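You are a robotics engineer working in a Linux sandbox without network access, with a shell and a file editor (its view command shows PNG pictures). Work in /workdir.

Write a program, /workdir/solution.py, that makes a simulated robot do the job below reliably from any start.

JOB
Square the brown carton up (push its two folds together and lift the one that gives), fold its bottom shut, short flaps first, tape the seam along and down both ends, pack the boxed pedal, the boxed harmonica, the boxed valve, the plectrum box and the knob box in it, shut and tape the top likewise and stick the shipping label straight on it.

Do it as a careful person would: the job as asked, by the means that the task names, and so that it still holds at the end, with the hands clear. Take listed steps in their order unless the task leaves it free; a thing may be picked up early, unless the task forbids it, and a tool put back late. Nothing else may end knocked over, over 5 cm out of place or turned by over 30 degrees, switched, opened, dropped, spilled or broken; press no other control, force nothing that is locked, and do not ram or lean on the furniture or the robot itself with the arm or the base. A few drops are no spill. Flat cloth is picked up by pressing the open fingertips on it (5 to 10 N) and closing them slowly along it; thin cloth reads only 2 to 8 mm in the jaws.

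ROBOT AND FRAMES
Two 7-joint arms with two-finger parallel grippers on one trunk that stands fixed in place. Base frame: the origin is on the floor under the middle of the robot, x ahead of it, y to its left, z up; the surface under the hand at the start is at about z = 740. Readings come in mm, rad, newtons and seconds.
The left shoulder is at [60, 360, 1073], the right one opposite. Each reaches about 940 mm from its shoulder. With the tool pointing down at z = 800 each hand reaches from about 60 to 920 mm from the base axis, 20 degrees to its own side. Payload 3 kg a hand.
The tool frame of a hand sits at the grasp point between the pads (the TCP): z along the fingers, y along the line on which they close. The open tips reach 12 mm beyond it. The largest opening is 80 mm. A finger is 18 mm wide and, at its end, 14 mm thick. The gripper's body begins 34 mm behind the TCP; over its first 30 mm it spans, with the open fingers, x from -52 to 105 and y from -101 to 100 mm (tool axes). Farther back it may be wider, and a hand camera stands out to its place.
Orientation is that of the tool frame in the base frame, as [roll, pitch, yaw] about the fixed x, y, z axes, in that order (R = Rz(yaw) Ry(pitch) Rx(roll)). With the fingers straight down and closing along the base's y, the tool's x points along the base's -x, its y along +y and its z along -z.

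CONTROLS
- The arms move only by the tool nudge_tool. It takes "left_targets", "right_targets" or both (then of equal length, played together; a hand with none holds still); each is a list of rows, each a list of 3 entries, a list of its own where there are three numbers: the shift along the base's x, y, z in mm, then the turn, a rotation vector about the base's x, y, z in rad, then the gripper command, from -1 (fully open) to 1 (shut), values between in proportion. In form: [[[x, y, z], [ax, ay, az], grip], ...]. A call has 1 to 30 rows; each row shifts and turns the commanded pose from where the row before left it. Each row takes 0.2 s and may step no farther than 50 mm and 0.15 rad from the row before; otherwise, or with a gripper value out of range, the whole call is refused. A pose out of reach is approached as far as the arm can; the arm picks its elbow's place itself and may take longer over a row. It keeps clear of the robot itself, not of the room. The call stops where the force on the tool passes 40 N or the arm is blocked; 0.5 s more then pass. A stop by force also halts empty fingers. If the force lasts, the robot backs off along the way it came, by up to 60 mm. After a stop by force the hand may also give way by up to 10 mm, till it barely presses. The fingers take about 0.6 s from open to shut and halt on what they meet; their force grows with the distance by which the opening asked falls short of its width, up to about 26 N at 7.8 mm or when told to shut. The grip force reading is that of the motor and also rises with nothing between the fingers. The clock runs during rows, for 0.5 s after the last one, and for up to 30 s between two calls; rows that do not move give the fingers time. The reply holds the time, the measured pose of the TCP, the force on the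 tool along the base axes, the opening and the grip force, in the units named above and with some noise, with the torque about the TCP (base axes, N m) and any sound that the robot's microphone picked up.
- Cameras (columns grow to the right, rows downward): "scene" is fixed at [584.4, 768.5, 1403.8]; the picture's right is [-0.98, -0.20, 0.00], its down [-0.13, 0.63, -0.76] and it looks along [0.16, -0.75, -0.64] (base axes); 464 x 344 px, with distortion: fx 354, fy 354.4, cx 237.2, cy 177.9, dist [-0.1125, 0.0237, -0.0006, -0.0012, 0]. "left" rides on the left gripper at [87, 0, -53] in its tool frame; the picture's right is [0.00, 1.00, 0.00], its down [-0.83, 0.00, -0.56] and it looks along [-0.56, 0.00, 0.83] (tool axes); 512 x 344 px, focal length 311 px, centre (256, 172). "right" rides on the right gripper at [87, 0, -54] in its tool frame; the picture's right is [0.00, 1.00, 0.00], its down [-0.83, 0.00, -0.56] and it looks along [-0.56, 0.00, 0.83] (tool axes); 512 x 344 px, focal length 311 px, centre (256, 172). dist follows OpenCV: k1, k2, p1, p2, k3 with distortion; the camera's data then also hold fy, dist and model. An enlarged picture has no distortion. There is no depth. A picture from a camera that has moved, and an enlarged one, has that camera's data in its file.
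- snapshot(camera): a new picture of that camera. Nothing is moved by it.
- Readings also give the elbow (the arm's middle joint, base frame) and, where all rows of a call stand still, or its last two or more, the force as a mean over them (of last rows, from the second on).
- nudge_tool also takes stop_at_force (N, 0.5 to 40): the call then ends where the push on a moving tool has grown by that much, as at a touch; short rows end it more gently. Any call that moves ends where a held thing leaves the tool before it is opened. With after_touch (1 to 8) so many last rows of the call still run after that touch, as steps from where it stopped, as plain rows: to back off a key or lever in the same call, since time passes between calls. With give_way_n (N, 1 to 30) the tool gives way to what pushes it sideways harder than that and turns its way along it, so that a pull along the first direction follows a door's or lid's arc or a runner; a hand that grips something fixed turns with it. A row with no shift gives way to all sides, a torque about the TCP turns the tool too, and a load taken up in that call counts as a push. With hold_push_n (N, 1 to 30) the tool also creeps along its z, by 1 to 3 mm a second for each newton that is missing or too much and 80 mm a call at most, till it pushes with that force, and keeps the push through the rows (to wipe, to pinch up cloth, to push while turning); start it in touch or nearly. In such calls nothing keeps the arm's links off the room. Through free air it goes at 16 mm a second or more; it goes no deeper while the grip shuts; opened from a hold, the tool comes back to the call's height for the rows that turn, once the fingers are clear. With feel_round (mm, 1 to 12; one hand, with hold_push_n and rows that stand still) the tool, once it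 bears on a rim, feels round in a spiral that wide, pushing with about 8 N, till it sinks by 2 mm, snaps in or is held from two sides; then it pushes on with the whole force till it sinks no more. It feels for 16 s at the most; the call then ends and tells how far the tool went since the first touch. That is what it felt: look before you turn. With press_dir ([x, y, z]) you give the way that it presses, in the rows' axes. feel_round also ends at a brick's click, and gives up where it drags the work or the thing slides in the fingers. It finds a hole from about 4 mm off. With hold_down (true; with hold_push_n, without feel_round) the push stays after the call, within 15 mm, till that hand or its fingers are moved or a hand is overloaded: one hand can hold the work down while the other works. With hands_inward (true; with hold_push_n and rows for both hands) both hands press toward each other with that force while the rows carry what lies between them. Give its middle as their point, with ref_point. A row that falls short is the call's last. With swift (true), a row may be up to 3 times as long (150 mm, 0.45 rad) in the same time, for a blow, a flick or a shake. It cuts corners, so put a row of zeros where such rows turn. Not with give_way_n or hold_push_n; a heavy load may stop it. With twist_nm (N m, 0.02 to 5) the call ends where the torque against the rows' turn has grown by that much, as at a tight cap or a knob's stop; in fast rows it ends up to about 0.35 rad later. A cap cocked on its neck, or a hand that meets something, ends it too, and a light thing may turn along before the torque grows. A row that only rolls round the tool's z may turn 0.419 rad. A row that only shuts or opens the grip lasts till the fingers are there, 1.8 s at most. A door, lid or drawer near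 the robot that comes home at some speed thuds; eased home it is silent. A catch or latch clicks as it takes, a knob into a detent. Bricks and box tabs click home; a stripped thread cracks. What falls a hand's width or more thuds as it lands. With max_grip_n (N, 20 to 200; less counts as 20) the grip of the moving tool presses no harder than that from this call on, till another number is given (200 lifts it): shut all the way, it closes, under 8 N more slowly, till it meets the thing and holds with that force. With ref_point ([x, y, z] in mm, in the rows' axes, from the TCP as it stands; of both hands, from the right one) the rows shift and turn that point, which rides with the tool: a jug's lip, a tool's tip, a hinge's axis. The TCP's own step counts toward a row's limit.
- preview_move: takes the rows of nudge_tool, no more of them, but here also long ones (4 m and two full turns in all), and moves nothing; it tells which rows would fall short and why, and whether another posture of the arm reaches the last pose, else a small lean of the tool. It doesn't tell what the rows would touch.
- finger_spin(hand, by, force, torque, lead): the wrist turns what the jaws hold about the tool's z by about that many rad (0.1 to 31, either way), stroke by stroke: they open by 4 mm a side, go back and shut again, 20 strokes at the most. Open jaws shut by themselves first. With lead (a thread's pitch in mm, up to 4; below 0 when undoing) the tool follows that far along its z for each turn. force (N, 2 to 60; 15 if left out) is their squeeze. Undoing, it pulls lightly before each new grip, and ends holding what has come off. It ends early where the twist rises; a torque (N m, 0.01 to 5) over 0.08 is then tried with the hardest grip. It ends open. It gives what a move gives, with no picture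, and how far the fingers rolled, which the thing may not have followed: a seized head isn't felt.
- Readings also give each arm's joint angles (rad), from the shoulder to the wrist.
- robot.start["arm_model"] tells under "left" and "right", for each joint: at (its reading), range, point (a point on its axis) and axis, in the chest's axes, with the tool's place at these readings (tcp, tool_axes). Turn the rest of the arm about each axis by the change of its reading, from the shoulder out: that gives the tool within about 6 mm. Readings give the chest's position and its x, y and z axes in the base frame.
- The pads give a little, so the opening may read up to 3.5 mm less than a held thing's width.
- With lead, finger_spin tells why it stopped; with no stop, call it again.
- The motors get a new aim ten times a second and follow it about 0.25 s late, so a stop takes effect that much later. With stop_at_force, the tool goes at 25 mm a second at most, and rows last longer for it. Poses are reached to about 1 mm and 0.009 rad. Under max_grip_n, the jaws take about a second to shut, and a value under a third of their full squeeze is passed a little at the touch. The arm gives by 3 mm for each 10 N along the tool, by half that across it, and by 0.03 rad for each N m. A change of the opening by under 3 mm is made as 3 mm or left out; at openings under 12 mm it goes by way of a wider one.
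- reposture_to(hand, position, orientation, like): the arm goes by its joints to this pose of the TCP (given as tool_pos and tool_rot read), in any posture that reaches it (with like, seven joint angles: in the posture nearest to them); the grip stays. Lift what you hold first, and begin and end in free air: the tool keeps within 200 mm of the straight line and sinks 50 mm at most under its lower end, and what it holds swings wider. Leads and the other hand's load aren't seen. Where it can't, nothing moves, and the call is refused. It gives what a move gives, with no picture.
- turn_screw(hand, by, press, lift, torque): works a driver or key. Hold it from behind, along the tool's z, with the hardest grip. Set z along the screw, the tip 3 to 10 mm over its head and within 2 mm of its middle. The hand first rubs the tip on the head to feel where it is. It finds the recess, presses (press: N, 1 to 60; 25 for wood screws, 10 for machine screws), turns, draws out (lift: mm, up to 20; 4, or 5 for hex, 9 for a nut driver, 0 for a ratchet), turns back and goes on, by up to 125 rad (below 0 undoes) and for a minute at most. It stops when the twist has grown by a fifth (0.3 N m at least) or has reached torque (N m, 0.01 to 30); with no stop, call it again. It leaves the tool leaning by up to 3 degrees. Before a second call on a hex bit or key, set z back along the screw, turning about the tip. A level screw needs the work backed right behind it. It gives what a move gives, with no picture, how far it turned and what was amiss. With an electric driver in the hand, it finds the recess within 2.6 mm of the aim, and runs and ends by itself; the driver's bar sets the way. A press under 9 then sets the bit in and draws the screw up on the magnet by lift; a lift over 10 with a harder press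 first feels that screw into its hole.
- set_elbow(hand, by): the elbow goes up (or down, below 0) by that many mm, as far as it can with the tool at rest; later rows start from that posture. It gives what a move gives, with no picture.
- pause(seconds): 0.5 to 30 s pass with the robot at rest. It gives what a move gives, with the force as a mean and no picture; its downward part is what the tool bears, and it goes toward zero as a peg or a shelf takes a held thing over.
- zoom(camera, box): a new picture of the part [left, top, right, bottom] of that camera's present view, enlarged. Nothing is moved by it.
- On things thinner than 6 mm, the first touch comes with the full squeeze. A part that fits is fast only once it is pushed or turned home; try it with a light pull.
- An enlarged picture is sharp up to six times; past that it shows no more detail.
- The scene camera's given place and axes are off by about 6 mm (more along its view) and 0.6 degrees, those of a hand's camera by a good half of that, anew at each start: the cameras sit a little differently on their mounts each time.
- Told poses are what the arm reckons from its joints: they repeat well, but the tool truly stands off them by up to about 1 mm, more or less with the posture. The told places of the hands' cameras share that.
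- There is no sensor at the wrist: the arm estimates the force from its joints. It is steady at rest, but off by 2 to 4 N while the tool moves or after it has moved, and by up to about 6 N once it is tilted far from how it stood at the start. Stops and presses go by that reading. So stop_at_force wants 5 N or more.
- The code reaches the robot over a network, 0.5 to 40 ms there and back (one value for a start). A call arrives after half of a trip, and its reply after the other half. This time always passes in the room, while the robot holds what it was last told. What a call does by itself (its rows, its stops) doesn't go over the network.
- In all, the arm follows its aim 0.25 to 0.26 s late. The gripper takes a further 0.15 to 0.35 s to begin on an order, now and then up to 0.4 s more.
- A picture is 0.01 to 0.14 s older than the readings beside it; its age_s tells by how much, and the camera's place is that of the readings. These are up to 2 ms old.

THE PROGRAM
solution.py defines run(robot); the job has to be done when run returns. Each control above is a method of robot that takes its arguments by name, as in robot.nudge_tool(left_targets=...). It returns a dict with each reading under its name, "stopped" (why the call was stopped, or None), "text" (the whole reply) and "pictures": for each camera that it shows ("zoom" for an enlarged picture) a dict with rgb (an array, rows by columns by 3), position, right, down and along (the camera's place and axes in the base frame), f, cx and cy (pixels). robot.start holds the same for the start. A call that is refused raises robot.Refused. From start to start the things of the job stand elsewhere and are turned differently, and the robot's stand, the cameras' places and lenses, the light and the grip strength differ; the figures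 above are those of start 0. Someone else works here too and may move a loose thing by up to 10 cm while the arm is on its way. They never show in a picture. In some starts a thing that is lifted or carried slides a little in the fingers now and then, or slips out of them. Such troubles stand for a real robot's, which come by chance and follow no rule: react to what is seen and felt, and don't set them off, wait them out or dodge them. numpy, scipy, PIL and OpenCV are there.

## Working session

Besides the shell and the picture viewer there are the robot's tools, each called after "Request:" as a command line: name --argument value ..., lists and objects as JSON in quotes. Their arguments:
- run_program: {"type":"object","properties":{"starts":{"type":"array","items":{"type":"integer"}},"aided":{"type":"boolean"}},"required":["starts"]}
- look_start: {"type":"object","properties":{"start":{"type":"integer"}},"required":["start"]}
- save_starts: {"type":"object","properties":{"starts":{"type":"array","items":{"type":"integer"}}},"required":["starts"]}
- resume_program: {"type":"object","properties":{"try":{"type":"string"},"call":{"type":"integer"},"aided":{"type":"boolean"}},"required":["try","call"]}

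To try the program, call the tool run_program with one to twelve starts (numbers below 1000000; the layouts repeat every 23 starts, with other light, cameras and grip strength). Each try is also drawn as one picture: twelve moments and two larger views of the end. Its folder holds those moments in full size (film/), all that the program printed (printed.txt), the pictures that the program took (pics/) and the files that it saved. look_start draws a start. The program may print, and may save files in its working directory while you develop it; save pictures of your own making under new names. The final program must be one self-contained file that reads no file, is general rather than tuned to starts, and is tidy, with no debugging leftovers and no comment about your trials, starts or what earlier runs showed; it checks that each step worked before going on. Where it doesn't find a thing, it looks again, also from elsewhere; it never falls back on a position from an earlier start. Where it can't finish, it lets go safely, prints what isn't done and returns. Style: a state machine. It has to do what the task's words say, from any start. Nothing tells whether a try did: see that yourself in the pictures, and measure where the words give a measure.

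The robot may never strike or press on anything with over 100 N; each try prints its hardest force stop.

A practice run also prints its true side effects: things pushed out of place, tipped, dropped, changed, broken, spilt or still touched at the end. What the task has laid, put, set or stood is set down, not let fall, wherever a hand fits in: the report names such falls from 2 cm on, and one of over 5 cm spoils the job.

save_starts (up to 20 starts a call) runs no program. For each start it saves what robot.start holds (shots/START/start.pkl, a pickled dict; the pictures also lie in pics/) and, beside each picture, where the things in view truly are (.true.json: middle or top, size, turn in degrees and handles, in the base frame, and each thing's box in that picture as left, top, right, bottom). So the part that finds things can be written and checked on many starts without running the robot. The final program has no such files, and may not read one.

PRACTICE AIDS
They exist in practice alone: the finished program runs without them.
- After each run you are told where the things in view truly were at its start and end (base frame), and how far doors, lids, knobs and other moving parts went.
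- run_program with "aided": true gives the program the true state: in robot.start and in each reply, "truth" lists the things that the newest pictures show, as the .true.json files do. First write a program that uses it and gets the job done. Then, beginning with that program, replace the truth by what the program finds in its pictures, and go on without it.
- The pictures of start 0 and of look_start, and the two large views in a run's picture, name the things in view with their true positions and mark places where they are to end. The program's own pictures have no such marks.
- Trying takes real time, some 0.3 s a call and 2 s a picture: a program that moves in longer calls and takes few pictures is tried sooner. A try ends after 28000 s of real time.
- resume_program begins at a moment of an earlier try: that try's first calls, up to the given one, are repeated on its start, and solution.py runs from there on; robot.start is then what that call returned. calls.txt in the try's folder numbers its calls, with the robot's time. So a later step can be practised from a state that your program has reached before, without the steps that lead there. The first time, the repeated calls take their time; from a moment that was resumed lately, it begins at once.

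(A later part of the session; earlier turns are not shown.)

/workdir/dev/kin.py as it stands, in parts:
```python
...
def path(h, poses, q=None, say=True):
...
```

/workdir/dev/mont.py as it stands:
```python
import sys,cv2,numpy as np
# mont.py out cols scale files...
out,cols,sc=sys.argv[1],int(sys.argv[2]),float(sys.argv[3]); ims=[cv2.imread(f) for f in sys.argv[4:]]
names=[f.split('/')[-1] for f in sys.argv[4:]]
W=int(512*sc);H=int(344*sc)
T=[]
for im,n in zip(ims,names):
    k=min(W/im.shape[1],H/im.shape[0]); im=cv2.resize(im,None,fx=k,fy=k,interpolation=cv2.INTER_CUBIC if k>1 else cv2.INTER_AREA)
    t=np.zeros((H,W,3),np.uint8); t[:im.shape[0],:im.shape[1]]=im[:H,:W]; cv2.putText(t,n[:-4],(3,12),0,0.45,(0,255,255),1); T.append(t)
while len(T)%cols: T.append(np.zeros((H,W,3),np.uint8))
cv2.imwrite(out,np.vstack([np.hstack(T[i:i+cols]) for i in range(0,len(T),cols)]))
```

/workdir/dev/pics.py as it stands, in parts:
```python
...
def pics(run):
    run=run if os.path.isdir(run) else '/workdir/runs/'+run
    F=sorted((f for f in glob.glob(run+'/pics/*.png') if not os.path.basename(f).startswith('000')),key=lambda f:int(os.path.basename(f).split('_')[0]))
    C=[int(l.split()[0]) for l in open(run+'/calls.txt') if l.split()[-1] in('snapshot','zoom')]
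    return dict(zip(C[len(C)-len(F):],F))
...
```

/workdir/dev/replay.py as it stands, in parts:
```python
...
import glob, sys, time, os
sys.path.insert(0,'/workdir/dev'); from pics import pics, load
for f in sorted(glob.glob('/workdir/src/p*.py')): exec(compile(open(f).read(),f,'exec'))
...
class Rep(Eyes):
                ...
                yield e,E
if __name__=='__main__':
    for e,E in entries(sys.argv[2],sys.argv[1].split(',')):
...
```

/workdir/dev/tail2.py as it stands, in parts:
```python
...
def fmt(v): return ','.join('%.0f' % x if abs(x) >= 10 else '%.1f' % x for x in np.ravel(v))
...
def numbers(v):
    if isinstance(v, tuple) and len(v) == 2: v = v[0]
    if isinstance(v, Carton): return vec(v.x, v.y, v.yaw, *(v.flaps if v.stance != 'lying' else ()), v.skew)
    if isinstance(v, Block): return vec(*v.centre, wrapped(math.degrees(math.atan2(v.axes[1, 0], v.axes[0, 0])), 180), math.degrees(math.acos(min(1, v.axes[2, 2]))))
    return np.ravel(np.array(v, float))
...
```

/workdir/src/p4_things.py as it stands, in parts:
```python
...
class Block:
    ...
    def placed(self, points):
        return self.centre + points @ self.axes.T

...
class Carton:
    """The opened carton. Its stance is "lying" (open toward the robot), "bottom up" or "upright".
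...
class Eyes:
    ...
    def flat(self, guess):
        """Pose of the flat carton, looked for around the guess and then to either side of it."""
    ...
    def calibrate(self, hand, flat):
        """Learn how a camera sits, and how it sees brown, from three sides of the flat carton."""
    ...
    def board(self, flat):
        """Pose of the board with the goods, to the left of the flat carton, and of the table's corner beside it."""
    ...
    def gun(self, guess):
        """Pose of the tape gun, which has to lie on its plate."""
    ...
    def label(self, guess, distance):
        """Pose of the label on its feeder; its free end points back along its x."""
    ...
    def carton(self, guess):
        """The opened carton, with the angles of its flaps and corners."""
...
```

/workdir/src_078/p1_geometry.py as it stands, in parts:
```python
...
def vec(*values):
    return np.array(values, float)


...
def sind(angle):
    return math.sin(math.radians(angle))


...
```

View /workdir/tmp/m.png

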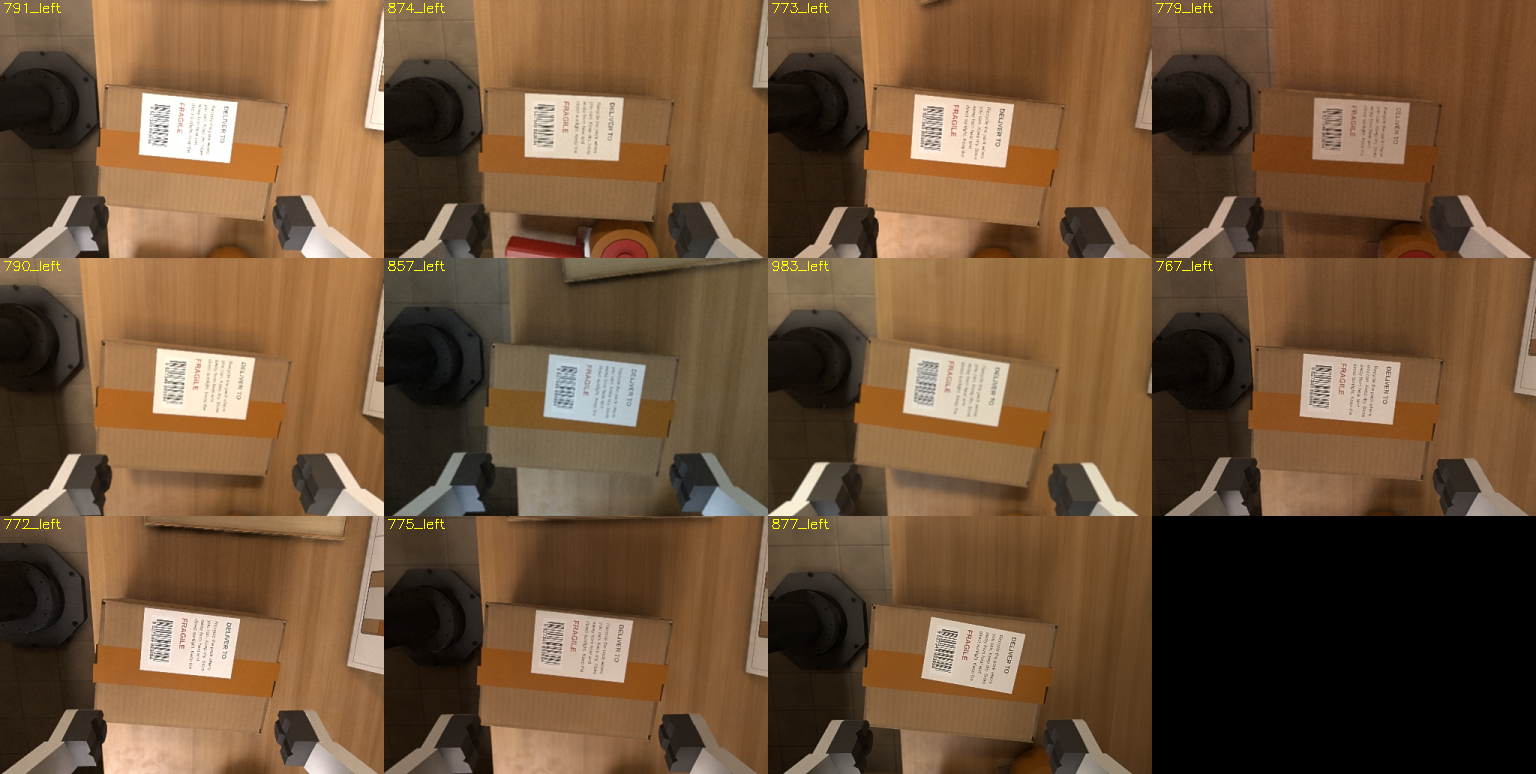

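```bash
cd /workdir; sed -n 44,56p runs/078_start110/calls.txt | cut -c1-200; ls runs/078_start110/film; grep -n "def flat" -A50 src/p4_things.py | sed -n 1,75p; python3 dev/pics.py runs/078_start110 3 1 4 36 45 57 60 66
```

```text
44 87.8 s nudge_tool
45 87.8 s snapshot
46 93.7 s nudge_tool
47 95.2 s nudge_tool
48 97.5 s nudge_tool
49 100.2 s nudge_tool
50 104.7 s nudge_tool
51 113.2 s pause
52 116.1 s nudge_tool
53 117.6 s nudge_tool
54 120.9 s nudge_tool
55 124.0 s nudge_tool
56 125.8 s nudge_tool
00_0s.png
01_21s.png
02_50s.png
03_71s.png
04_88s.png
05_113s.png
06_145s.png
07_176s.png
08_212s.png
09_264s.png
10_355s.png
11_415s.png
13:def flat_outline(length):
14-    """Edges and slots of the flat carton about its middle; its folds lie to the left and right."""
15-    def point(x, y):
16-        return x, y, np.interp(y, (35, 185), (752.5, 747.3))
17-
18-    edges = [(point(-47, 185.3), point(47, 185.3)), (point(-50, -185.7), point(50, -185.7))]
19-    for sign in (1, -1):
20-        for hinge, tip, right, left in ((50.5, 126.7, -182.4, 32.8), (47, 122.8, 37.2, 182)):
21-            edges.append((point(sign * tip, right), point(sign * tip, left)))
22-            edges += [(point(sign * (hinge + 4), y), point(sign * (tip - 2), y)) for y in (right, left)]
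23-    return cut_up(edges, length)
24-
25-
26-def gun_outline(up):
27-    """The edges of the tape gun that show from this direction.
28-
29-    Its own frame has the middle of the roll in the origin, the roller ahead, the hub on top and the plate underneath.
30-    """
31-    def handle(sides, front):
32-        end = np.linspace(*(vec(-187.5, *side) for side in sides), 7)[[1, -2]]
33-        return np.vstack([cut_up([((-182, *side), (front, *side)) for side in sides], 20), [end]])
34-
35-    if up[2] > 0.7:
36-        return np.vstack([circle(27, 36.5, 16), circle(27, 54.8, 20), handle([(-16, 14), (-37.5, 14)], -70)])
37-    if up[2] < -0.7:
38-        plate = [(x, y, -27) for x, y in ((114, -58), (35, 11), (-75, 11), (-75, -45), (66, -60), (108, -70))]
39-        return np.vstack([cut_up(zip(plate, plate[1:]), 22), circle(-24, 36.5, 16)[1:7], circle(-24, 54.8, 20)[1:9],
40-                          handle([(-16, -10), (-37.5, -10)], -82)])
41-    rims, y = np.vstack([circle(z, 54.8, 20) for z in (-24, 24)]), -26.7 + 7 * np.sign(up[1])
42-    return np.vstack([rims[rims.mean(1) @ up > 10], handle([(y, -14), (y, 18)], -82)])
43-
44-
45-# How the gun can rest: its axes and the height of its roll's middle. It belongs on its plate.
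46-GUN_RESTS = {"plate": (np.eye(3), 767), "hub": (rot(X, 180), 766),
47-             "roll": (rot(Y, -21.6) @ rot(X, -90), 795), "roller": (rot(Y, -6.6) @ rot(X, 90), 799)}
48-GUN_OUTLINE = gun_outline(Z) + 767 * Z
49-GUN_SHAPE = np.vstack([gun_outline(Z), gun_outline(-Z)])[:, 0] * vec(1, 1, 0)
50-GUN_TAIL = vec(-189, -26.7, 2)
51-GUN_GRIP = vec(-69, -26.7, 770)        # with a finger against the roll, which keeps the gun from twisting
52-GUN_SLANT = 17.4                        # of the fingers on the handle, so that its tail rests on the hand
53-ROLLER = vec(-167.9, -33.3, 53.3)       # middle of the gun's roller, in the frame of the tool that holds it
54-BOARD_LEVEL = 746.0
55-FLOOR_LEVEL = 743.5                     # in the middle of the upright carton
56-BENCH_LEVEL = 880.0                     # of the benches at both ends of the table
57-LABEL_LEVEL = 815.0
58-LABEL_ASIDE = 36.0                      # of the stuck label's middle from the seam
59-SHUT = (90, 90, 90, 90)                 # angles of the flaps under the tape
60-AJAR = (90, 90, 45, 45)                 # and as they spring back without it
61-CORNERS = np.array(list(itertools.product((-0.5, 0.5), repeat=3)))
62-
63-# Logarithms of red / green and green / blue, less those of the carton.
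--
266:    def flat(self, guess):
267-        """Pose of the flat carton, looked for around the guess and then to either side of it."""
268-        for aside in (0, 150, -150):
269-            view = self.look("left", vec(guess[0], guess[1] + aside, TABLE), 470, 8, 0, -180)
270-            _, pose = search(view, flat_outline(70), vec(guess[0], guess[1] + aside, 0), 140, 35, 5, 12)
271-            pose, support = self.fit([view], flat_outline(35), pose)
272-            if support > 0.5:
273-                return pose
274-        raise Setback("the flat carton is not to be seen")
275-
276-    def calibrate(self, hand, flat):
277-        """Learn how a camera sits, and how it sees brown, from three sides of the flat carton."""
278-        side, middle, pieces = SIDE[hand], vec(flat[0], flat[1], 750), flat_outline(35)
279-        self.mount[hand] = np.zeros(6)
280-        views = [self.look(hand, middle - 25 * X, 380, 0, 0, -180 * side),
281-                 self.look(hand, middle, 420, 25, 70 * side, -90 * side),
282-                 self.look(hand, middle, 380, 32, 0, 0)]
283-        corners, seen = rectangle(110, 170, 750, 400)[:, 0], []
284-        for view in views:
285-            pose = search(view, pieces, flat, 15, 2)[1]
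286-
287-            def strokes(mount):
288-                view.remount(mount)
```

View /workdir/tmp/m.png

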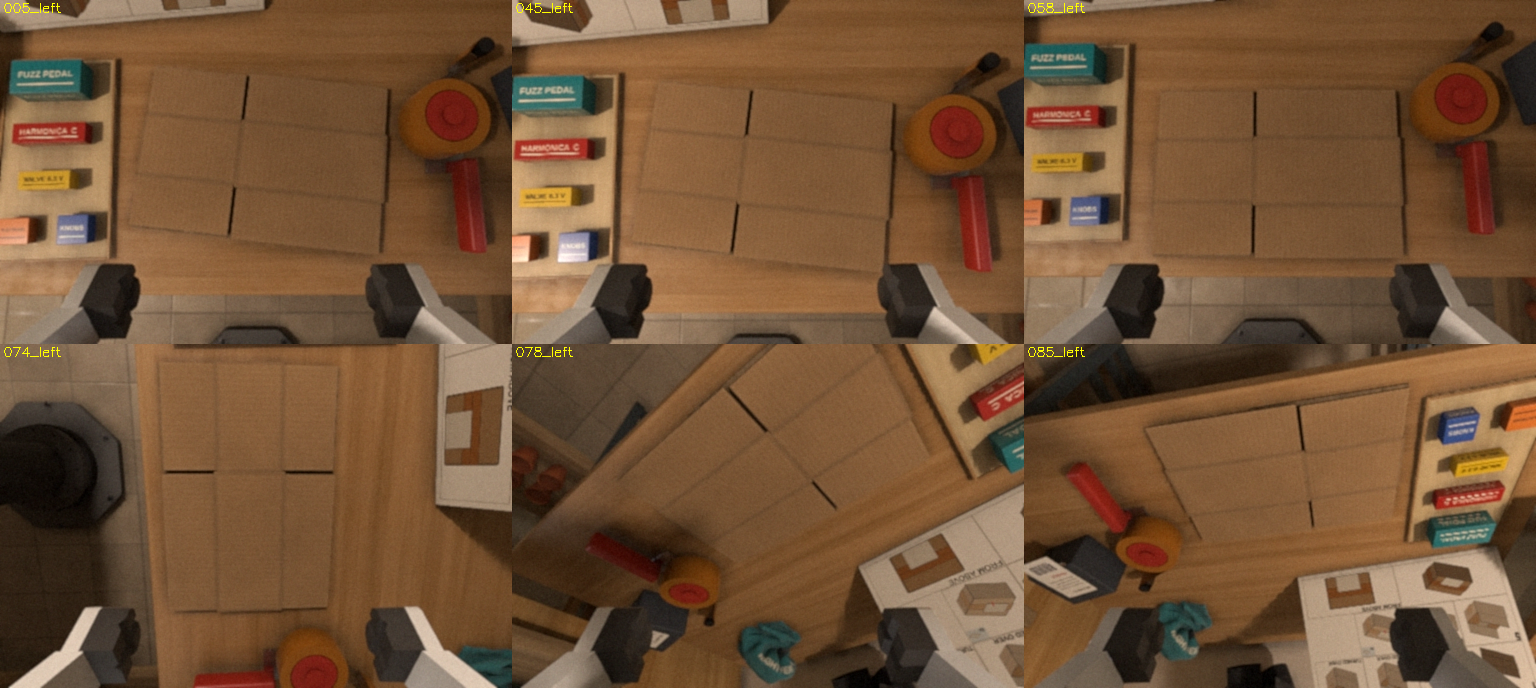

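```bash
cd /workdir; sed -n 288,312p src/p4_things.py; sed -n 389,412p src/p4_things.py; cat > dev/t11.py <<'EOF'
import sys; sys.path.insert(0,'/workdir/dev')
from replay import *
def opening(run, more=True):
    P=pics(run); E=Rep(None); E.files=[P[c] for c in sorted(P)]; E.used=0; C=sorted(P)
    f=E.flat(vec(690,0,0)); print(run,'flat',fmt(f),end=' '); f=E.calibrate('left',f); print('cal',fmt(f),'mount',fmt(E.mount['left']),end=' ')
    b,c=E.board(f); f=E.calibrate('right',f); print('calR',fmt(f),'mount',fmt(E.mount['right']),end=' ')
    g=E.gun(f+vec(60,-260,0)); l=E.label(g+vec(-30,-170,0),330)
    f=E.flat(f); print('| flat',fmt(f),end=' ')
    return E,f,c,C
if __name__=='__main__':
    E,f,c,C=opening('078_start110'); f=E.flat(vec(665,0,0)); print('flat',fmt(f),'edge',c)
    k=Carton(*placed(vec(0,5,0),f)[:2],f[2],'lying',skew=64)
    _fc=fit_carton
    import replay
    def spy(*a): r=_fc(*a); print('   fit',fmt(numbers(r[0])),'%.2f'%r[1]); return r
    replay.fit_carton=spy
    k=E.carton(k); print(k); k=E.carton(replace(k,y=k.y+76.75*sind(k.skew),skew=-2)); print(k)
EOF
python3 dev/t11.py
```

```text
                view.remount(mount)
                return [view.project(placed(pieces, pose))]

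            mount, support = adjust([view], strokes, np.zeros(6), vec(4, 4, 6, 0.4, 0.4, 0.4), (4, 3, 2, 1.5))
            if support < 0.6:
                raise Setback(f"the {hand} camera does not see the flat carton where it was")
            view.remount(mount)
            seen.append(view.project(placed(corners, pose)))

        def misses(values):
            for view in views:
                view.remount(values[3:])
            pixels = [view.project(placed(corners, values[:3])) for view in views]
            return np.r_[np.ravel(np.subtract(pixels, seen)), values[3:6] / 4, values[6:] / 0.25]

        values = least_squares(misses, np.r_[flat, np.zeros(6)]).x
        if np.abs(misses(values)).max() > 4:
            raise Setback("the flat carton moved between two pictures")
        self.mount[hand] = values[3:]
        spots = placed(vec(*itertools.product(range(-40, 41, 5), range(-120, 121, 5), [750])), flat)
        self.brown[hand] = np.median(views[0].sample(views[0].channels, views[0].project(spots)), axis=0)[1:] / 2
        return values[:3]

    def board(self, flat):
        """Pose of the board with the goods, to the left of the flat carton, and of the table's corner beside it."""
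    def carton(self, guess):
        """The opened carton, with the angles of its flaps and corners."""
        def seen_before(carton):
            return any(math.dist((carton.x, carton.y), (other.x, other.y)) < 7 and abs(carton.yaw - other.yaw) < 2.5
                       for other in found)

        middle = vec(guess.x, guess.y, 830 if guess.stance == "lying" else guess.rim - 20)
        found, guesses = [], [guess]
        if min(guess.flaps[2:]) > 30:       # the long flaps are folded, and the tape may or may not hold them
            guesses.append(replace(guess, flaps=AJAR if guess.shut else SHUT))
        for distance, bearing, reach, turn in ((380, 40, 21, 6), (450, 10, 120, 30), (420, 70, 120, 90)):
            views = [self.look("left", middle, distance, 10, 90, -90),
                     self.look("left", middle, distance, 45, bearing, -bearing)]
            fits = [fit_carton(views, trial, reach, turn) for trial in guesses]
            fits += [fit_carton(views, other, 6, 2) for other in found]
            carton, support = max(fits, key=lambda fit: fit[1] + 0.05 * seen_before(fit[0]))
            if support > (0.4 if seen_before(carton) else 0.55):
                return carton
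            found.append(carton)
            if guess.stance == "lying":
                guesses = [replace(guess, skew=skew) for skew in (0, 30, 62)]
        raise Setback("the carton is not to be seen as it should stand")

    def goods(self, item, places):
078_start110 flat 715,-8.4,-7.0 cal 715,-14,-6.5 mount 2.9,-0.4,-4.9,0.1,-0.2,-0.0 calR 713,-14,-6.4 mount 1.0,-0.5,1.3,-0.1,-0.1,0.0 | flat 715,-14,-6.4 flat 667,-20,-0.3 edge [510.7 439.4  -0.1]
   fit 658,3.9,-0.2,78 0.41
   fit 672,-72,-0.6,-5.5 0.47
   fit 625,106,1.6,29 0.26
   fit 606,-5.8,-0.6,68 0.36
   fit 665,-2.5,-0.6,85 0.66
Carton(x=np.float64(665.4196580522096), y=np.float64(-2.457204143644236), yaw=np.float64(-0.5697054326607077), stance='lying', flaps=(0, 0, 0, 0), skew=np.float64(85.2612927471652))
   fit 677,101,-2.3,-6.2 0.27
   fit 687,160,-0.8,-13 0.50
   fit 637,181,-23,36 0.24
   fit 634,152,1.5,64 0.43
   fit 682,93,-0.9,-3.6 0.18
   fit 635,36,89,9.1 0.42
   fit 608,17,92,25 0.24
   fit 571,-46,89,57 0.28
   fit 677,107,-3.3,-3.8 0.13
   fit 685,157,-1.8,-13 0.34Traceback (most recent call last):
  File "/workdir/dev/t11.py", line 17, in <module>
    k=E.carton(k); print(k); k=E.carton(replace(k,y=k.y+76.75*sind(k.skew),skew=-2)); print(k)
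                               ~~~~~~~~^^^^^^^^^^^^^^^^^^^^^^^^^^^^^^^^^^^^^^^^^^^^^
  File "/workdir/src/p4_things.py", line 410, in carton
    raise Setback("the carton is not to be seen as it should stand")
replay.Setback: the carton is not to be seen as it should stand
```

```bash
cd /workdir; awk '$1>=690' runs/078_start111/calls.txt | awk '{printf "%s:%d:%s ", $1,$2,substr($NF,1,3)}'; echo; ls runs/078_start111/pics/*.png | sort -V | tail -17 | head -16 | xargs python3 dev/mont.py tmp/m.png 4 0.75
```

```text
690:1498:nud 691:1498:sna 692:1500:nud 693:1501:nud 694:1501:sna 695:1506:nud 696:1510:nud 697:1511:nud 698:1511:sna 699:1515:nud 700:1518:nud 701:1520:nud 702:1525:nud 703:1527:nud 704:1527:sna 705:1529:nud 706:1530:nud 707:1532:nud 708:1534:pau 709:1538:rep 710:1542:nud 711:1544:nud 712:1544:sna 713:1546:nud 714:1547:nud 715:1547:sna 716:1551:nud 717:1553:nud 718:1556:rep 719:1558:nud 720:1561:nud 721:1565:nud 722:1566:nud 723:1568:pau 724:1570:nud 725:1573:nud 726:1575:nud 727:1578:nud 728:1579:nud 729:1582:nud 730:1583:nud 731:1583:sna 732:1585:nud 733:1586:nud 734:1586:sna 735:1590:nud 736:1592:nud 737:1595:rep 738:1597:nud 739:1599:nud 740:1603:nud 741:1605:nud 742:1606:pau 743:1608:nud 744:1610:nud 745:1613:nud 746:1616:nud 747:1617:rep 748:1620:nud 749:1621:nud 750:1621:sna 751:1623:nud 752:1625:nud 753:1626:nud 754:1627:nud 755:1628:nud 756:1630:nud 757:1631:nud 758:1632:nud 759:1634:nud 760:1635:nud 761:1636:nud 762:1638:nud 763:1639:nud 764:1640:nud 765:1642:nud 766:1643:nud 767:1644:nud 768:1645:nud 769:1646:nud 770:1649:nud 771:1650:nud 772:1650:sna 773:1652:nud 774:1653:nud 775:1653:sna 776:1656:nud 777:1658:rep 778:1661:nud 779:1663:rep 780:1665:nud 781:1667:nud 782:1672:nud 783:1673:nud 784:1675:pau 785:1676:nud 786:1678:nud 787:1681:nud 788:1684:nud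 789:1685:nud 790:1688:nud 791:1689:nud 792:1689:sna 793:1691:nud 794:1693:nud 795:1694:nud 796:1695:nud 797:1696:nud 798:1698:nud 799:1699:nud 800:1700:nud 801:1702:nud 802:1703:nud 803:1704:nud 804:1706:nud 805:1707:nud 806:1708:nud 807:1710:nud 808:1711:nud 809:1712:nud 810:1714:nud 811:1714:nud 812:1718:nud 813:1719:nud 814:1719:sna 815:1723:nud 
```

View /workdir/tmp/m.png

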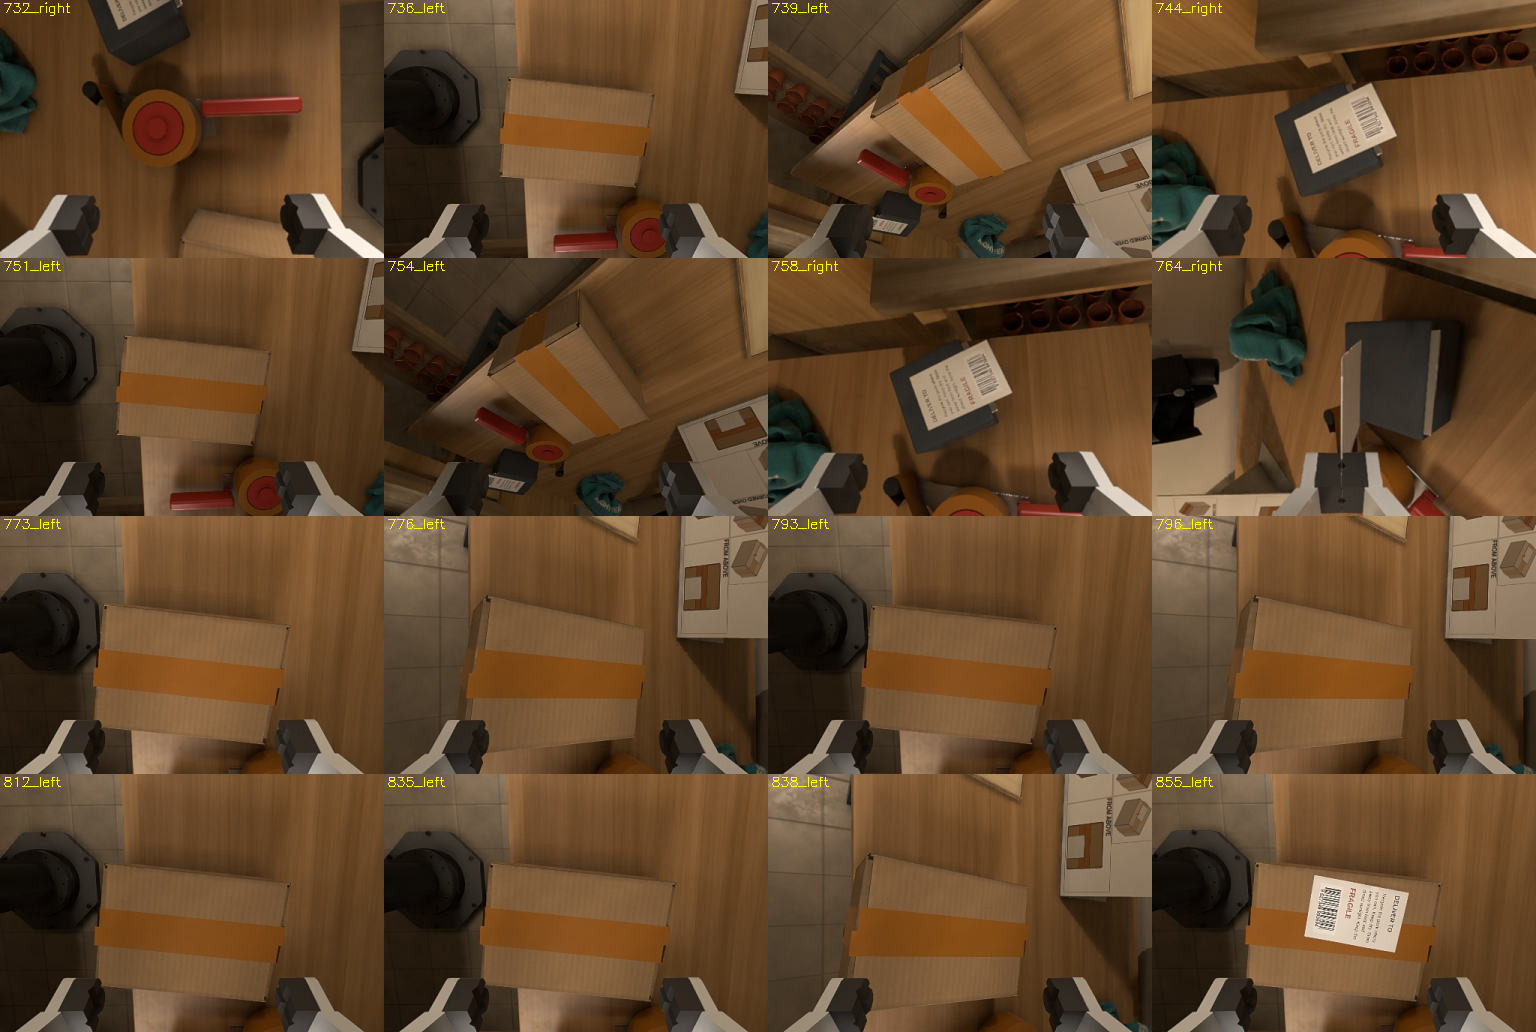

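```bash
cd /workdir; awk '$1>=672 && $1<=704' runs/078_start111/calls.txt | awk '{printf "%s:%s:%s ", $1,$2,substr($NF,1,3)}'; echo; awk '$1>=720 && $1<=723 || $1>=740 && $1<=742 || $1>=782 && $1<=784' runs/078_start111/calls.txt | awk '{printf "%s:%s ", $1,$2}'; echo; for s in 100 101 102 103 104 105 106 107 108 109; do grep -B2 pause runs/078_start$s/calls.txt | tail -3 | awk 'NR==1{a=$2} NR==2{printf "%.1f ", $2-a}'; done; echo; for r in 069_start42 072_start65 069_start24 076_start24 075_start52; do echo $r; grep "take_label" runs/$r/trace.txt | grep "nud r" | cut -c1-130 | head -7; done; cat dev/kin.py | cut -c1-200
```

```text
672:1457.5:nud 673:1457.5:sna 674:1461.0:nud 675:1463.9:nud 676:1465.0:nud 677:1465.0:sna 678:1467.3:nud 679:1468.4:nud 680:1468.4:sna 681:1473.8:nud 682:1477.5:nud 683:1478.6:nud 684:1478.6:sna 685:1482.8:nud 686:1484.5:nud 687:1489.9:nud 688:1494.4:rep 689:1497.3:nud 690:1498.4:nud 691:1498.4:sna 692:1500.6:nud 693:1501.7:nud 694:1501.7:sna 695:1506.8:nud 696:1510.3:nud 697:1511.4:nud 698:1511.4:sna 699:1515.4:nud 700:1518.0:nud 701:1520.3:nud 702:1525.6:nud 703:1527.4:nud 704:1527.4:sna 
720:1561.0 721:1565.3 722:1566.9 723:1568.4 740:1603.9 741:1605.3 742:1606.8 782:1672.0 783:1673.5 784:1675.0 
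2.7 2.4 2.5 2.3 1.4 2.3 2.0 1.5 2.1 1.5 
069_start42
701 1500s take_label:749 nud r[ 770 -337 1004] F[ 1 -1 -3] o79.9 g0 q[ 0.16  0.58  0.07  1.52 -0.95  1.23 -0.82] 
702 1501s take_label:749 nud r[ 770 -337 1004] F[ 1 -1 -3] o79.9 g0 q[ 0.16  0.58  0.07  1.52 -0.94  1.23 -0.82] 
704 1505s take_label:752 nud r[ 730 -450  838] F[ 1 -2 -2] o66.0 g0 q[-0.74  0.78  0.57  1.8  -2.62  0.19  0.29] 
705 1506s take_label:753 nud r[ 776 -430  837] F[ 0 -1 -2] o66.0 g0 q[-0.58  0.85  0.46  1.63 -2.43  0.14  0.17] 
706 1509s take_label:754 nud r[ 776 -430  837] F[ 2  0 -2] o0.5 g35 q[-0.59  0.85  0.46  1.63 -2.44  0.14  0.17] 
707 1514s take_label:755 nud r[ 757 -438  967] F[ 0 -2 -2] o0.5 g35 q[-0.42  0.52  0.19  1.77 -2.03 -0.08 -0.05] 
708 1516s take_label:756 nud r[ 757 -438  967] F[ 0 -2 -2] o0.5 g35 q[-0.42  0.52  0.19  1.77 -2.03 -0.08 -0.05] 
072_start65
768 1662s take_label:888 nud r[ 770 -338 1002] F[1 1 1] o80.0 g0 q[-0.    0.6   0.29  1.51 -1.05  1.3  -0.78] 
769 1663s take_label:888 nud r[ 770 -338 1003] F[1 1 2] o80.0 g0 q[-0.    0.6   0.29  1.51 -1.05  1.3  -0.79] 
771 1666s take_label:891 nud r[ 731 -451  837] F[-1  0  1] o65.9 g0 q[-0.74  0.78  0.57  1.79 -2.62  0.2   0.28] 
772 1669s take_label:892 nud r[ 776 -432  837] F[ 0 -1 -1] o65.9 g0 q[-0.59  0.85  0.46  1.63 -2.43  0.14  0.15] 
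773 1671s take_label:893 nud r[ 776 -432  837] F[-1  0  0] o0.4 g25 q[-0.59  0.85  0.46  1.63 -2.42  0.14  0.15] 
774 1676s take_label:894 nud r[ 758 -440  966] F[ 1  1 -4] o0.4 g25 q[-0.38  0.52  0.14  1.76 -2.01 -0.09 -0.06] 
775 1677s take_label:895 nud r[ 758 -440  967] F[ 1  0 -4] o0.4 g25 q[-0.39  0.52  0.14  1.76 -2.01 -0.09 -0.06] 
069_start24
665 1459s take_label:749 nud r[ 696 -424 1004] F[-2  0 -1] o79.8 g0 q[-0.11  0.33  0.21  1.91 -1.06  1.08 -0.76] 
666 1460s take_label:749 nud r[ 696 -424 1003] F[-3  0 -2] o79.8 g0 q[-0.11  0.33  0.21  1.91 -1.06  1.08 -0.77] 
668 1464s take_label:752 nud r[ 655 -528  837] F[-1  0  1] o65.8 g0 q[-1.13  0.75  0.78  2.02 -2.72  0.28  0.26] 
669 1466s take_label:753 nud r[ 703 -513  837] F[-1  1  1] o65.8 g0 q[-0.98  0.8   0.7   1.88 -2.58  0.25  0.16] 
670 1469s take_label:754 nud r[ 703 -514  837] F[-1  2  2] o0.5 g30 q[-0.98  0.8   0.7   1.88 -2.59  0.26  0.17] 
671 1474s take_label:755 nud r[ 683 -519  966] F[-1  0  1] o0.5 g29 q[-0.96  0.44  0.62  1.97 -2.3   0.02  0.08] 
672 1475s take_label:756 nud r[ 683 -519  966] F[-1  0  1] o0.5 g30 q[-0.97  0.44  0.62  1.97 -2.3   0.02  0.08] 
076_start24
35 64s take_label:920 nud r[ 695 -424 1004] F[-4  2  0] o80.1 g0 q[ 0.06  0.32  0.02  1.92 -1.01  1.04 -0.78] 
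36 65s take_label:920 nud r[ 695 -424 1004] F[-4  1  0] o80.1 g0 q[ 0.06  0.32  0.02  1.92 -1.01  1.04 -0.78] 
38 69s take_label:923 nud r[ 654 -528  838] F[-2  0  0] o66.0 g0 q[-1.06  0.7   0.72  2.02 -2.79  0.26  0.38] 
39 71s take_label:924 nud r[ 702 -514  837] F[-2  1 -1] o66.0 g0 q[-0.95  0.78  0.67  1.88 -2.62  0.24  0.23] 
40 73s take_label:925 nud r[ 702 -514  837] F[-2  0 -1] o0.5 g30 q[-0.95  0.78  0.66  1.87 -2.61  0.24  0.22] 
41 78s take_label:926 nud r[ 683 -519  966] F[-2  1  1] o0.5 g29 q[-0.91  0.43  0.56  1.96 -2.33  0.    0.13] 
42 80s take_label:927 nud r[ 683 -519  966] F[-2  1  1] o0.5 g30 q[-0.92  0.43  0.57  1.96 -2.33  0.    0.13] 
075_start52
745 1656s take_label:920 nud r[ 731 -418 1004] F[ 1 -1  2] o80.0 g0 q[-0.27  0.46  0.42  1.76 -1.14  1.18 -0.76] 
746 1657s take_label:920 nud r[ 731 -418 1004] F[ 1 -1  2] o80.0 g0 q[-0.27  0.46  0.42  1.76 -1.14  1.18 -0.76] 
748 1660s take_label:923 nud r[ 693 -470  837] F[ 1 -2  3] o65.9 g0 q[-0.4   0.57  0.28  2.02 -1.93  0.6   0.42] 
749 1662s take_label:924 nud r[ 741 -484  837] F[ 0 -1  2] o65.9 g0 q[-0.39  0.67  0.27  1.85 -1.85  0.58  0.29] 
750 1664s take_label:925 nud r[ 741 -485  840] F[ 0 -3  8] o0.8 g38 q[-0.39  0.67  0.26  1.85 -1.87  0.58  0.31] 
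751 1670s take_label:926 nud r[ 721 -479  966] F[ 2 -2  1] o0.0 g34 q[-0.43  0.36  0.3   2.01 -1.57  0.53  0.03] 
752 1671s take_label:927 nud r[ 721 -479  966] F[ 2 -2  2] o0.0 g34 q[-0.43  0.36  0.3   2.01 -1.57  0.53  0.03] 
import pickle, numpy as np
from scipy.spatial.transform import Rotation as Rot
_M = pickle.load(open('/workdir/shots/0/start.pkl', 'rb'))['arm_model']
CH = np.array([0, 0, 1073.])
def _rod(a, t):
    K = np.array([[0, -a[2], a[1]], [a[2], 0, -a[0]], [-a[1], a[0], 0]]); return np.eye(3) + np.sin(t) * K + (1 - np.cos(t)) * K @ K
def fk(h, q):
    m = _M[h]; R = np.eye(3); t = np.zeros(3); ax = []; pt = []
    for i in range(7):
        a = np.array(m['axis'][i]); a /= np.linalg.norm(a); p = np.array(m['point'][i])
        ax.append(R @ a); pt.append(R @ p + t + CH)
        r = _rod(a, q[i] - m['at'][i]); t = R @ (p - r @ p) + t; R = R @ r
    return R @ m['tcp'] + t + CH, R @ np.array(m['tool_axes']).T, np.array(ax), np.array(pt)
def q0(h): return np.array(_M[h]['at'])
def ik(h, p, R, q=None, it=40):
    q = q0(h) if q is None else np.array(q, float); lo, hi = np.array(_M[h]['range']).T
    for _ in range(it):
        p1, R1, ax, pt = fk(h, q)
        e = np.r_[(p - p1) / 300, Rot.from_matrix(R @ R1.T).as_rotvec()]
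        if np.linalg.norm(e) < 1e-3: break
        J = np.vstack([np.cross(ax, p1 - pt).T / 300, ax.T]); w = np.ones(7)
        for _ in range(3):
            Jw = J * w; dq = w * (Jw.T @ np.linalg.solve(Jw @ Jw.T + 1e-3 * np.eye(6), e))
            bad = ((q + dq < lo) & (q <= lo + 1e-6)) | ((q + dq > hi) & (q >= hi - 1e-6))
            if not bad.any(): break
            w[bad] = 0
        q = np.clip(q + dq * min(1, .3 / (np.abs(dq).max() + 1e-9)), lo, hi); q[3] = max(q[3], .5)
    p1, R1, ax, pt = fk(h, q)
    return q, np.linalg.norm(p - p1), np.degrees(np.linalg.norm(Rot.from_matrix(R @ R1.T).as_rotvec()))
def path(h, poses, q=None, say=True):
    q = q0(h) if q is None else q; ok = True
    for n, (p, R) in enumerate(poses):
        p0, R0 = fk(h, q)[:2]; rv = Rot.from_matrix(R @ R0.T).as_rotvec(); k = int(max(1, np.linalg.norm(p - p0) / 60, np.linalg.norm(rv) / .2)); worst = 0
        for i in range(1, k + 1):
            q, e, a = ik(h, p0 + (p - p0) * i / k, Rot.from_rotvec(rv * i / k).as_matrix() @ R0, q); worst = max(worst, e, a)
        pt = fk(h, q)[3]; ok &= worst < 1.5
        if say: print(h[0], n, np.round(p), 'err %.0f/%.0f worst %.0f' % (e, a, worst), 'SW %.0f' % np.linalg.norm(pt[4] - pt[0]), 'q', ' '.join('%.1f' % v for v in q), 'W', pt[4].round())
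    return q, ok
def _grid(x, y, z, d=20):
    return np.array(np.meshgrid(*[np.linspace(a, b, max(2, int((b - a) / d) + 1)) for a, b in (x, y, z)])).reshape(3, -1).T
_BODY = np.vstack([_grid((-20, 20), (-101, 101), (-75, -34)), _grid((-30, 30), (-95, 95), (-100, -70)), _grid((-52, -29), (-17, 17), (-86, -48)), _grid((30, 105), (-20, 20), (-86, -52))])
def cloud(h, q, opening=80):
    """points with radii of hand, wrist, forearm"""
    p, R, ax, pt = fk(h, q); o = opening / 2
    fing = np.vstack([_grid((-9, 9), (s * o, s * (o + 14))[::s], (-34, 12), 12) for s in (1, -1)])
    P = [np.vstack([_BODY, fing]) @ R.T + p]; r = [np.zeros(len(P[0]))]
    z = R[:, 2]; F = p - 207 * z; W = pt[4]
    for a, b, rad, n in ((p - 140 * z, p - 240 * z, 46, 5), (F, W, 50, 3), (W - ax[5] * 50, W + ax[5] * 50, 52, 3), (W, pt[3], 60, 10)):
        P.append(np.linspace(a, b, n)); r.append(np.full(n, rad))
    return np.vstack(P), np.concatenate(r)
def gap(a, b):
    return (np.linalg.norm(a[0][:, None] - b[0][None], axis=2) - a[1][:, None] - b[1][None]).min()

def gun_cloud(p, R):
    d = np.radians(17.4); h = np.array([np.cos(d), 0, -np.sin(d)]); w = np.array([np.sin(d), 0, np.cos(d)]); n = np.array([0, 1., 0])
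    g = np.vstack([_grid((-12, 165), (-12, 113), (-30, 30), 30), _grid((165, 295), (22, 45), (-16, 16), 30)])
    P = np.array([-175.5, -33.3, 55.7]) + g @ np.array([h, n, w])
    return P @ R.T + p, np.zeros(len(P))

def which(a, b):
    D = np.linalg.norm(a[0][:, None] - b[0][None], axis=2) - a[1][:, None] - b[1][None]; i, j = np.unravel_index(D.argmin(), D.shape)
    def nm(i, n):
        k = n - i
        return 'forearm' if k <= 10 else 'housing' if k <= 13 else 'link6' if k <= 16 else 'wrist' if k <= 21 else 'body' if i < len(_BODY) else 'finger'
    return nm(i, len(a[1])) + '/' + nm(j, len(b[1]))
```

```bash
cd /workdir; for r in runs/069_* runs/071_* runs/075_*; do echo -n "$(basename $r) "; grep " square:" $r/trace.txt | sed 's/ q\[[^]]*\]//g; s/ o[0-9.]* g[0-9]*//g; s/.*nud//; s/  */ /g' | sed -n '2,4p' | tr '\n' '|' | cut -c1-200; echo; done | head -36
```

```text
069_start23  l[715 172 756] F[1 2 2] r[ 697 -229 757] F[0 1 0] | l[717 164 755] F[ 0 27 2] r[ 699 -224 757] F[ 0 -24 3] | l[717 165 755] F[-1 28 2] r[ 699 -222 778] F[ -1 -22 3] |

069_start24  l[665 151 755] F[1 0 2] r[ 648 -249 757] F[-2 1 1] | l[667 144 755] F[ 0 29 1] r[ 649 -244 757] F[ -3 -26 3] | l[667 144 755] F[ 0 30 1] r[ 649 -242 777] F[ -2 -28 3] |

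069_start27  l[662 277 755] F[ 0 0 -2] r[ 648 -122 756] F[0 0 0] | l[664 271 756] F[ 0 24 0] r[ 650 -116 756] F[ -1 -26 4] | l[664 271 755] F[ 1 25 -1] r[ 649 -114 776] F[ 0 -27 1] |

069_start29  l[665 135 756] F[ 1 -1 0] r[ 655 -267 757] F[0 2 0] | l[668 127 756] F[ 0 25 1] r[ 654 -261 757] F[ 0 -22 2] | l[668 127 756] F[ 0 26 1] r[ 654 -259 778] F[ -1 -22 3] |

069_start30  l[662 129 755] F[ 0 0 -1] r[ 648 -270 756] F[-2 -1 1] | l[664 123 755] F[-1 27 2] r[ 648 -265 757] F[ -2 -27 3] | l[664 123 755] F[-1 29 2] r[ 649 -263 778] F[ 1 -28 3] |

069_start33  l[662 173 755] F[ 2 -1 0] r[ 645 -226 757] F[ 1 1 -1] | l[664 167 755] F[ 1 26 2] r[ 645 -221 757] F[ 0 -26 2] | l[664 167 755] F[ 1 27 1] r[ 645 -219 778] F[ -1 -26 1] |

069_start35  l[665 74 755] F[0 1 0] r[ 641 -328 758] F[0 3 0] | l[668 66 755] F[ 0 27 2] r[ 641 -321 758] F[ -1 -25 0] | l[668 66 755] F[ 1 27 2] r[ 642 -319 779] F[ -2 -24 2] |

069_start36  l[717 131 755] F[ 2 -1 1] r[ 692 -270 757] F[-1 2 1] | l[719 124 755] F[ 2 24 3] r[ 692 -264 758] F[ -2 -24 2] | l[720 124 755] F[ 2 24 3] r[ 692 -262 778] F[ -2 -24 1] |

069_start37  l[665 196 755] F[0 1 2] r[ 646 -205 757] F[-1 1 -1] | l[666 189 756] F[-3 28 3] r[ 646 -200 757] F[ -4 -26 2] | l[667 189 756] F[-2 29 3] r[ 647 -198 777] F[ -2 -28 1] |

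069_start39  l[676 84 755] F[ 1 -1 2] r[ 622 -312 758] F[1 0 1] | l[678 79 755] F[ 2 28 5] r[ 623 -307 758] F[ -2 -28 4] | l[678 79 755] F[ 2 28 5] r[ 623 -304 778] F[ -2 -27 1] |

069_start42  l[719 231 756] F[0 0 3] r[ 698 -169 757] F[ 2 0 -1] | l[721 225 756] F[ 1 26 3] r[ 700 -164 757] F[ 0 -26 0] | l[721 225 755] F[ 1 27 4] r[ 700 -162 777] F[ 0 -26 -1] |

069_start44  l[662 74 755] F[0 1 1] r[ 652 -327 757] F[ 1 -1 -1] | l[665 67 755] F[-4 29 3] r[ 652 -321 757] F[ 1 -27 0] | l[666 68 755] F[-4 30 4] r[ 652 -318 779] F[ 0 -25 0] |

071_start25  l[665 138 756] F[0 2 0] r[ 648 -261 757] F[-1 0 2] | l[667 132 755] F[ 0 29 0] r[ 649 -256 757] F[ 0 -30 3] | l[667 133 755] F[ 0 30 0] r[ 649 -254 778] F[ -1 -29 4] |

071_start26  l[667 175 755] F[-2 -2 1] r[ 648 -226 757] F[-1 -1 2] | l[669 169 755] F[-2 24 2] r[ 649 -220 757] F[ -3 -29 3] | l[669 169 755] F[-2 25 2] r[ 649 -218 777] F[ 0 -27 0] |

071_start27  l[663 278 755] F[ 0 0 -1] r[ 649 -121 757] F[0 0 0] | l[664 272 756] F[ 0 27 1] r[ 651 -116 757] F[ -1 -27 4] | l[664 272 755] F[ 0 27 -1] r[ 650 -114 776] F[ 0 -26 1] |

071_start28  l[663 188 755] F[ 1 -1 0] r[ 650 -213 757] F[2 0 2] | l[665 181 755] F[-1 26 2] r[ 650 -207 757] F[ 0 -28 4] | l[665 181 755] F[ 0 26 1] r[ 651 -205 777] F[ 1 -26 1] |

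071_start30  l[666 128 755] F[ 0 -1 0] r[ 650 -273 757] F[ 0 -1 0] | l[668 120 755] F[-2 27 2] r[ 651 -267 757] F[ 0 -27 2] | l[668 121 755] F[-1 27 2] r[ 650 -265 778] F[ -1 -28 1] |

071_start31  l[662 181 754] F[1 1 0] r[ 654 -219 757] F[2 1 1] | l[664 175 755] F[-1 30 2] r[ 654 -214 757] F[ 2 -28 3] | l[664 175 755] F[ 0 30 2] r[ 655 -212 778] F[ 2 -28 2] |
```

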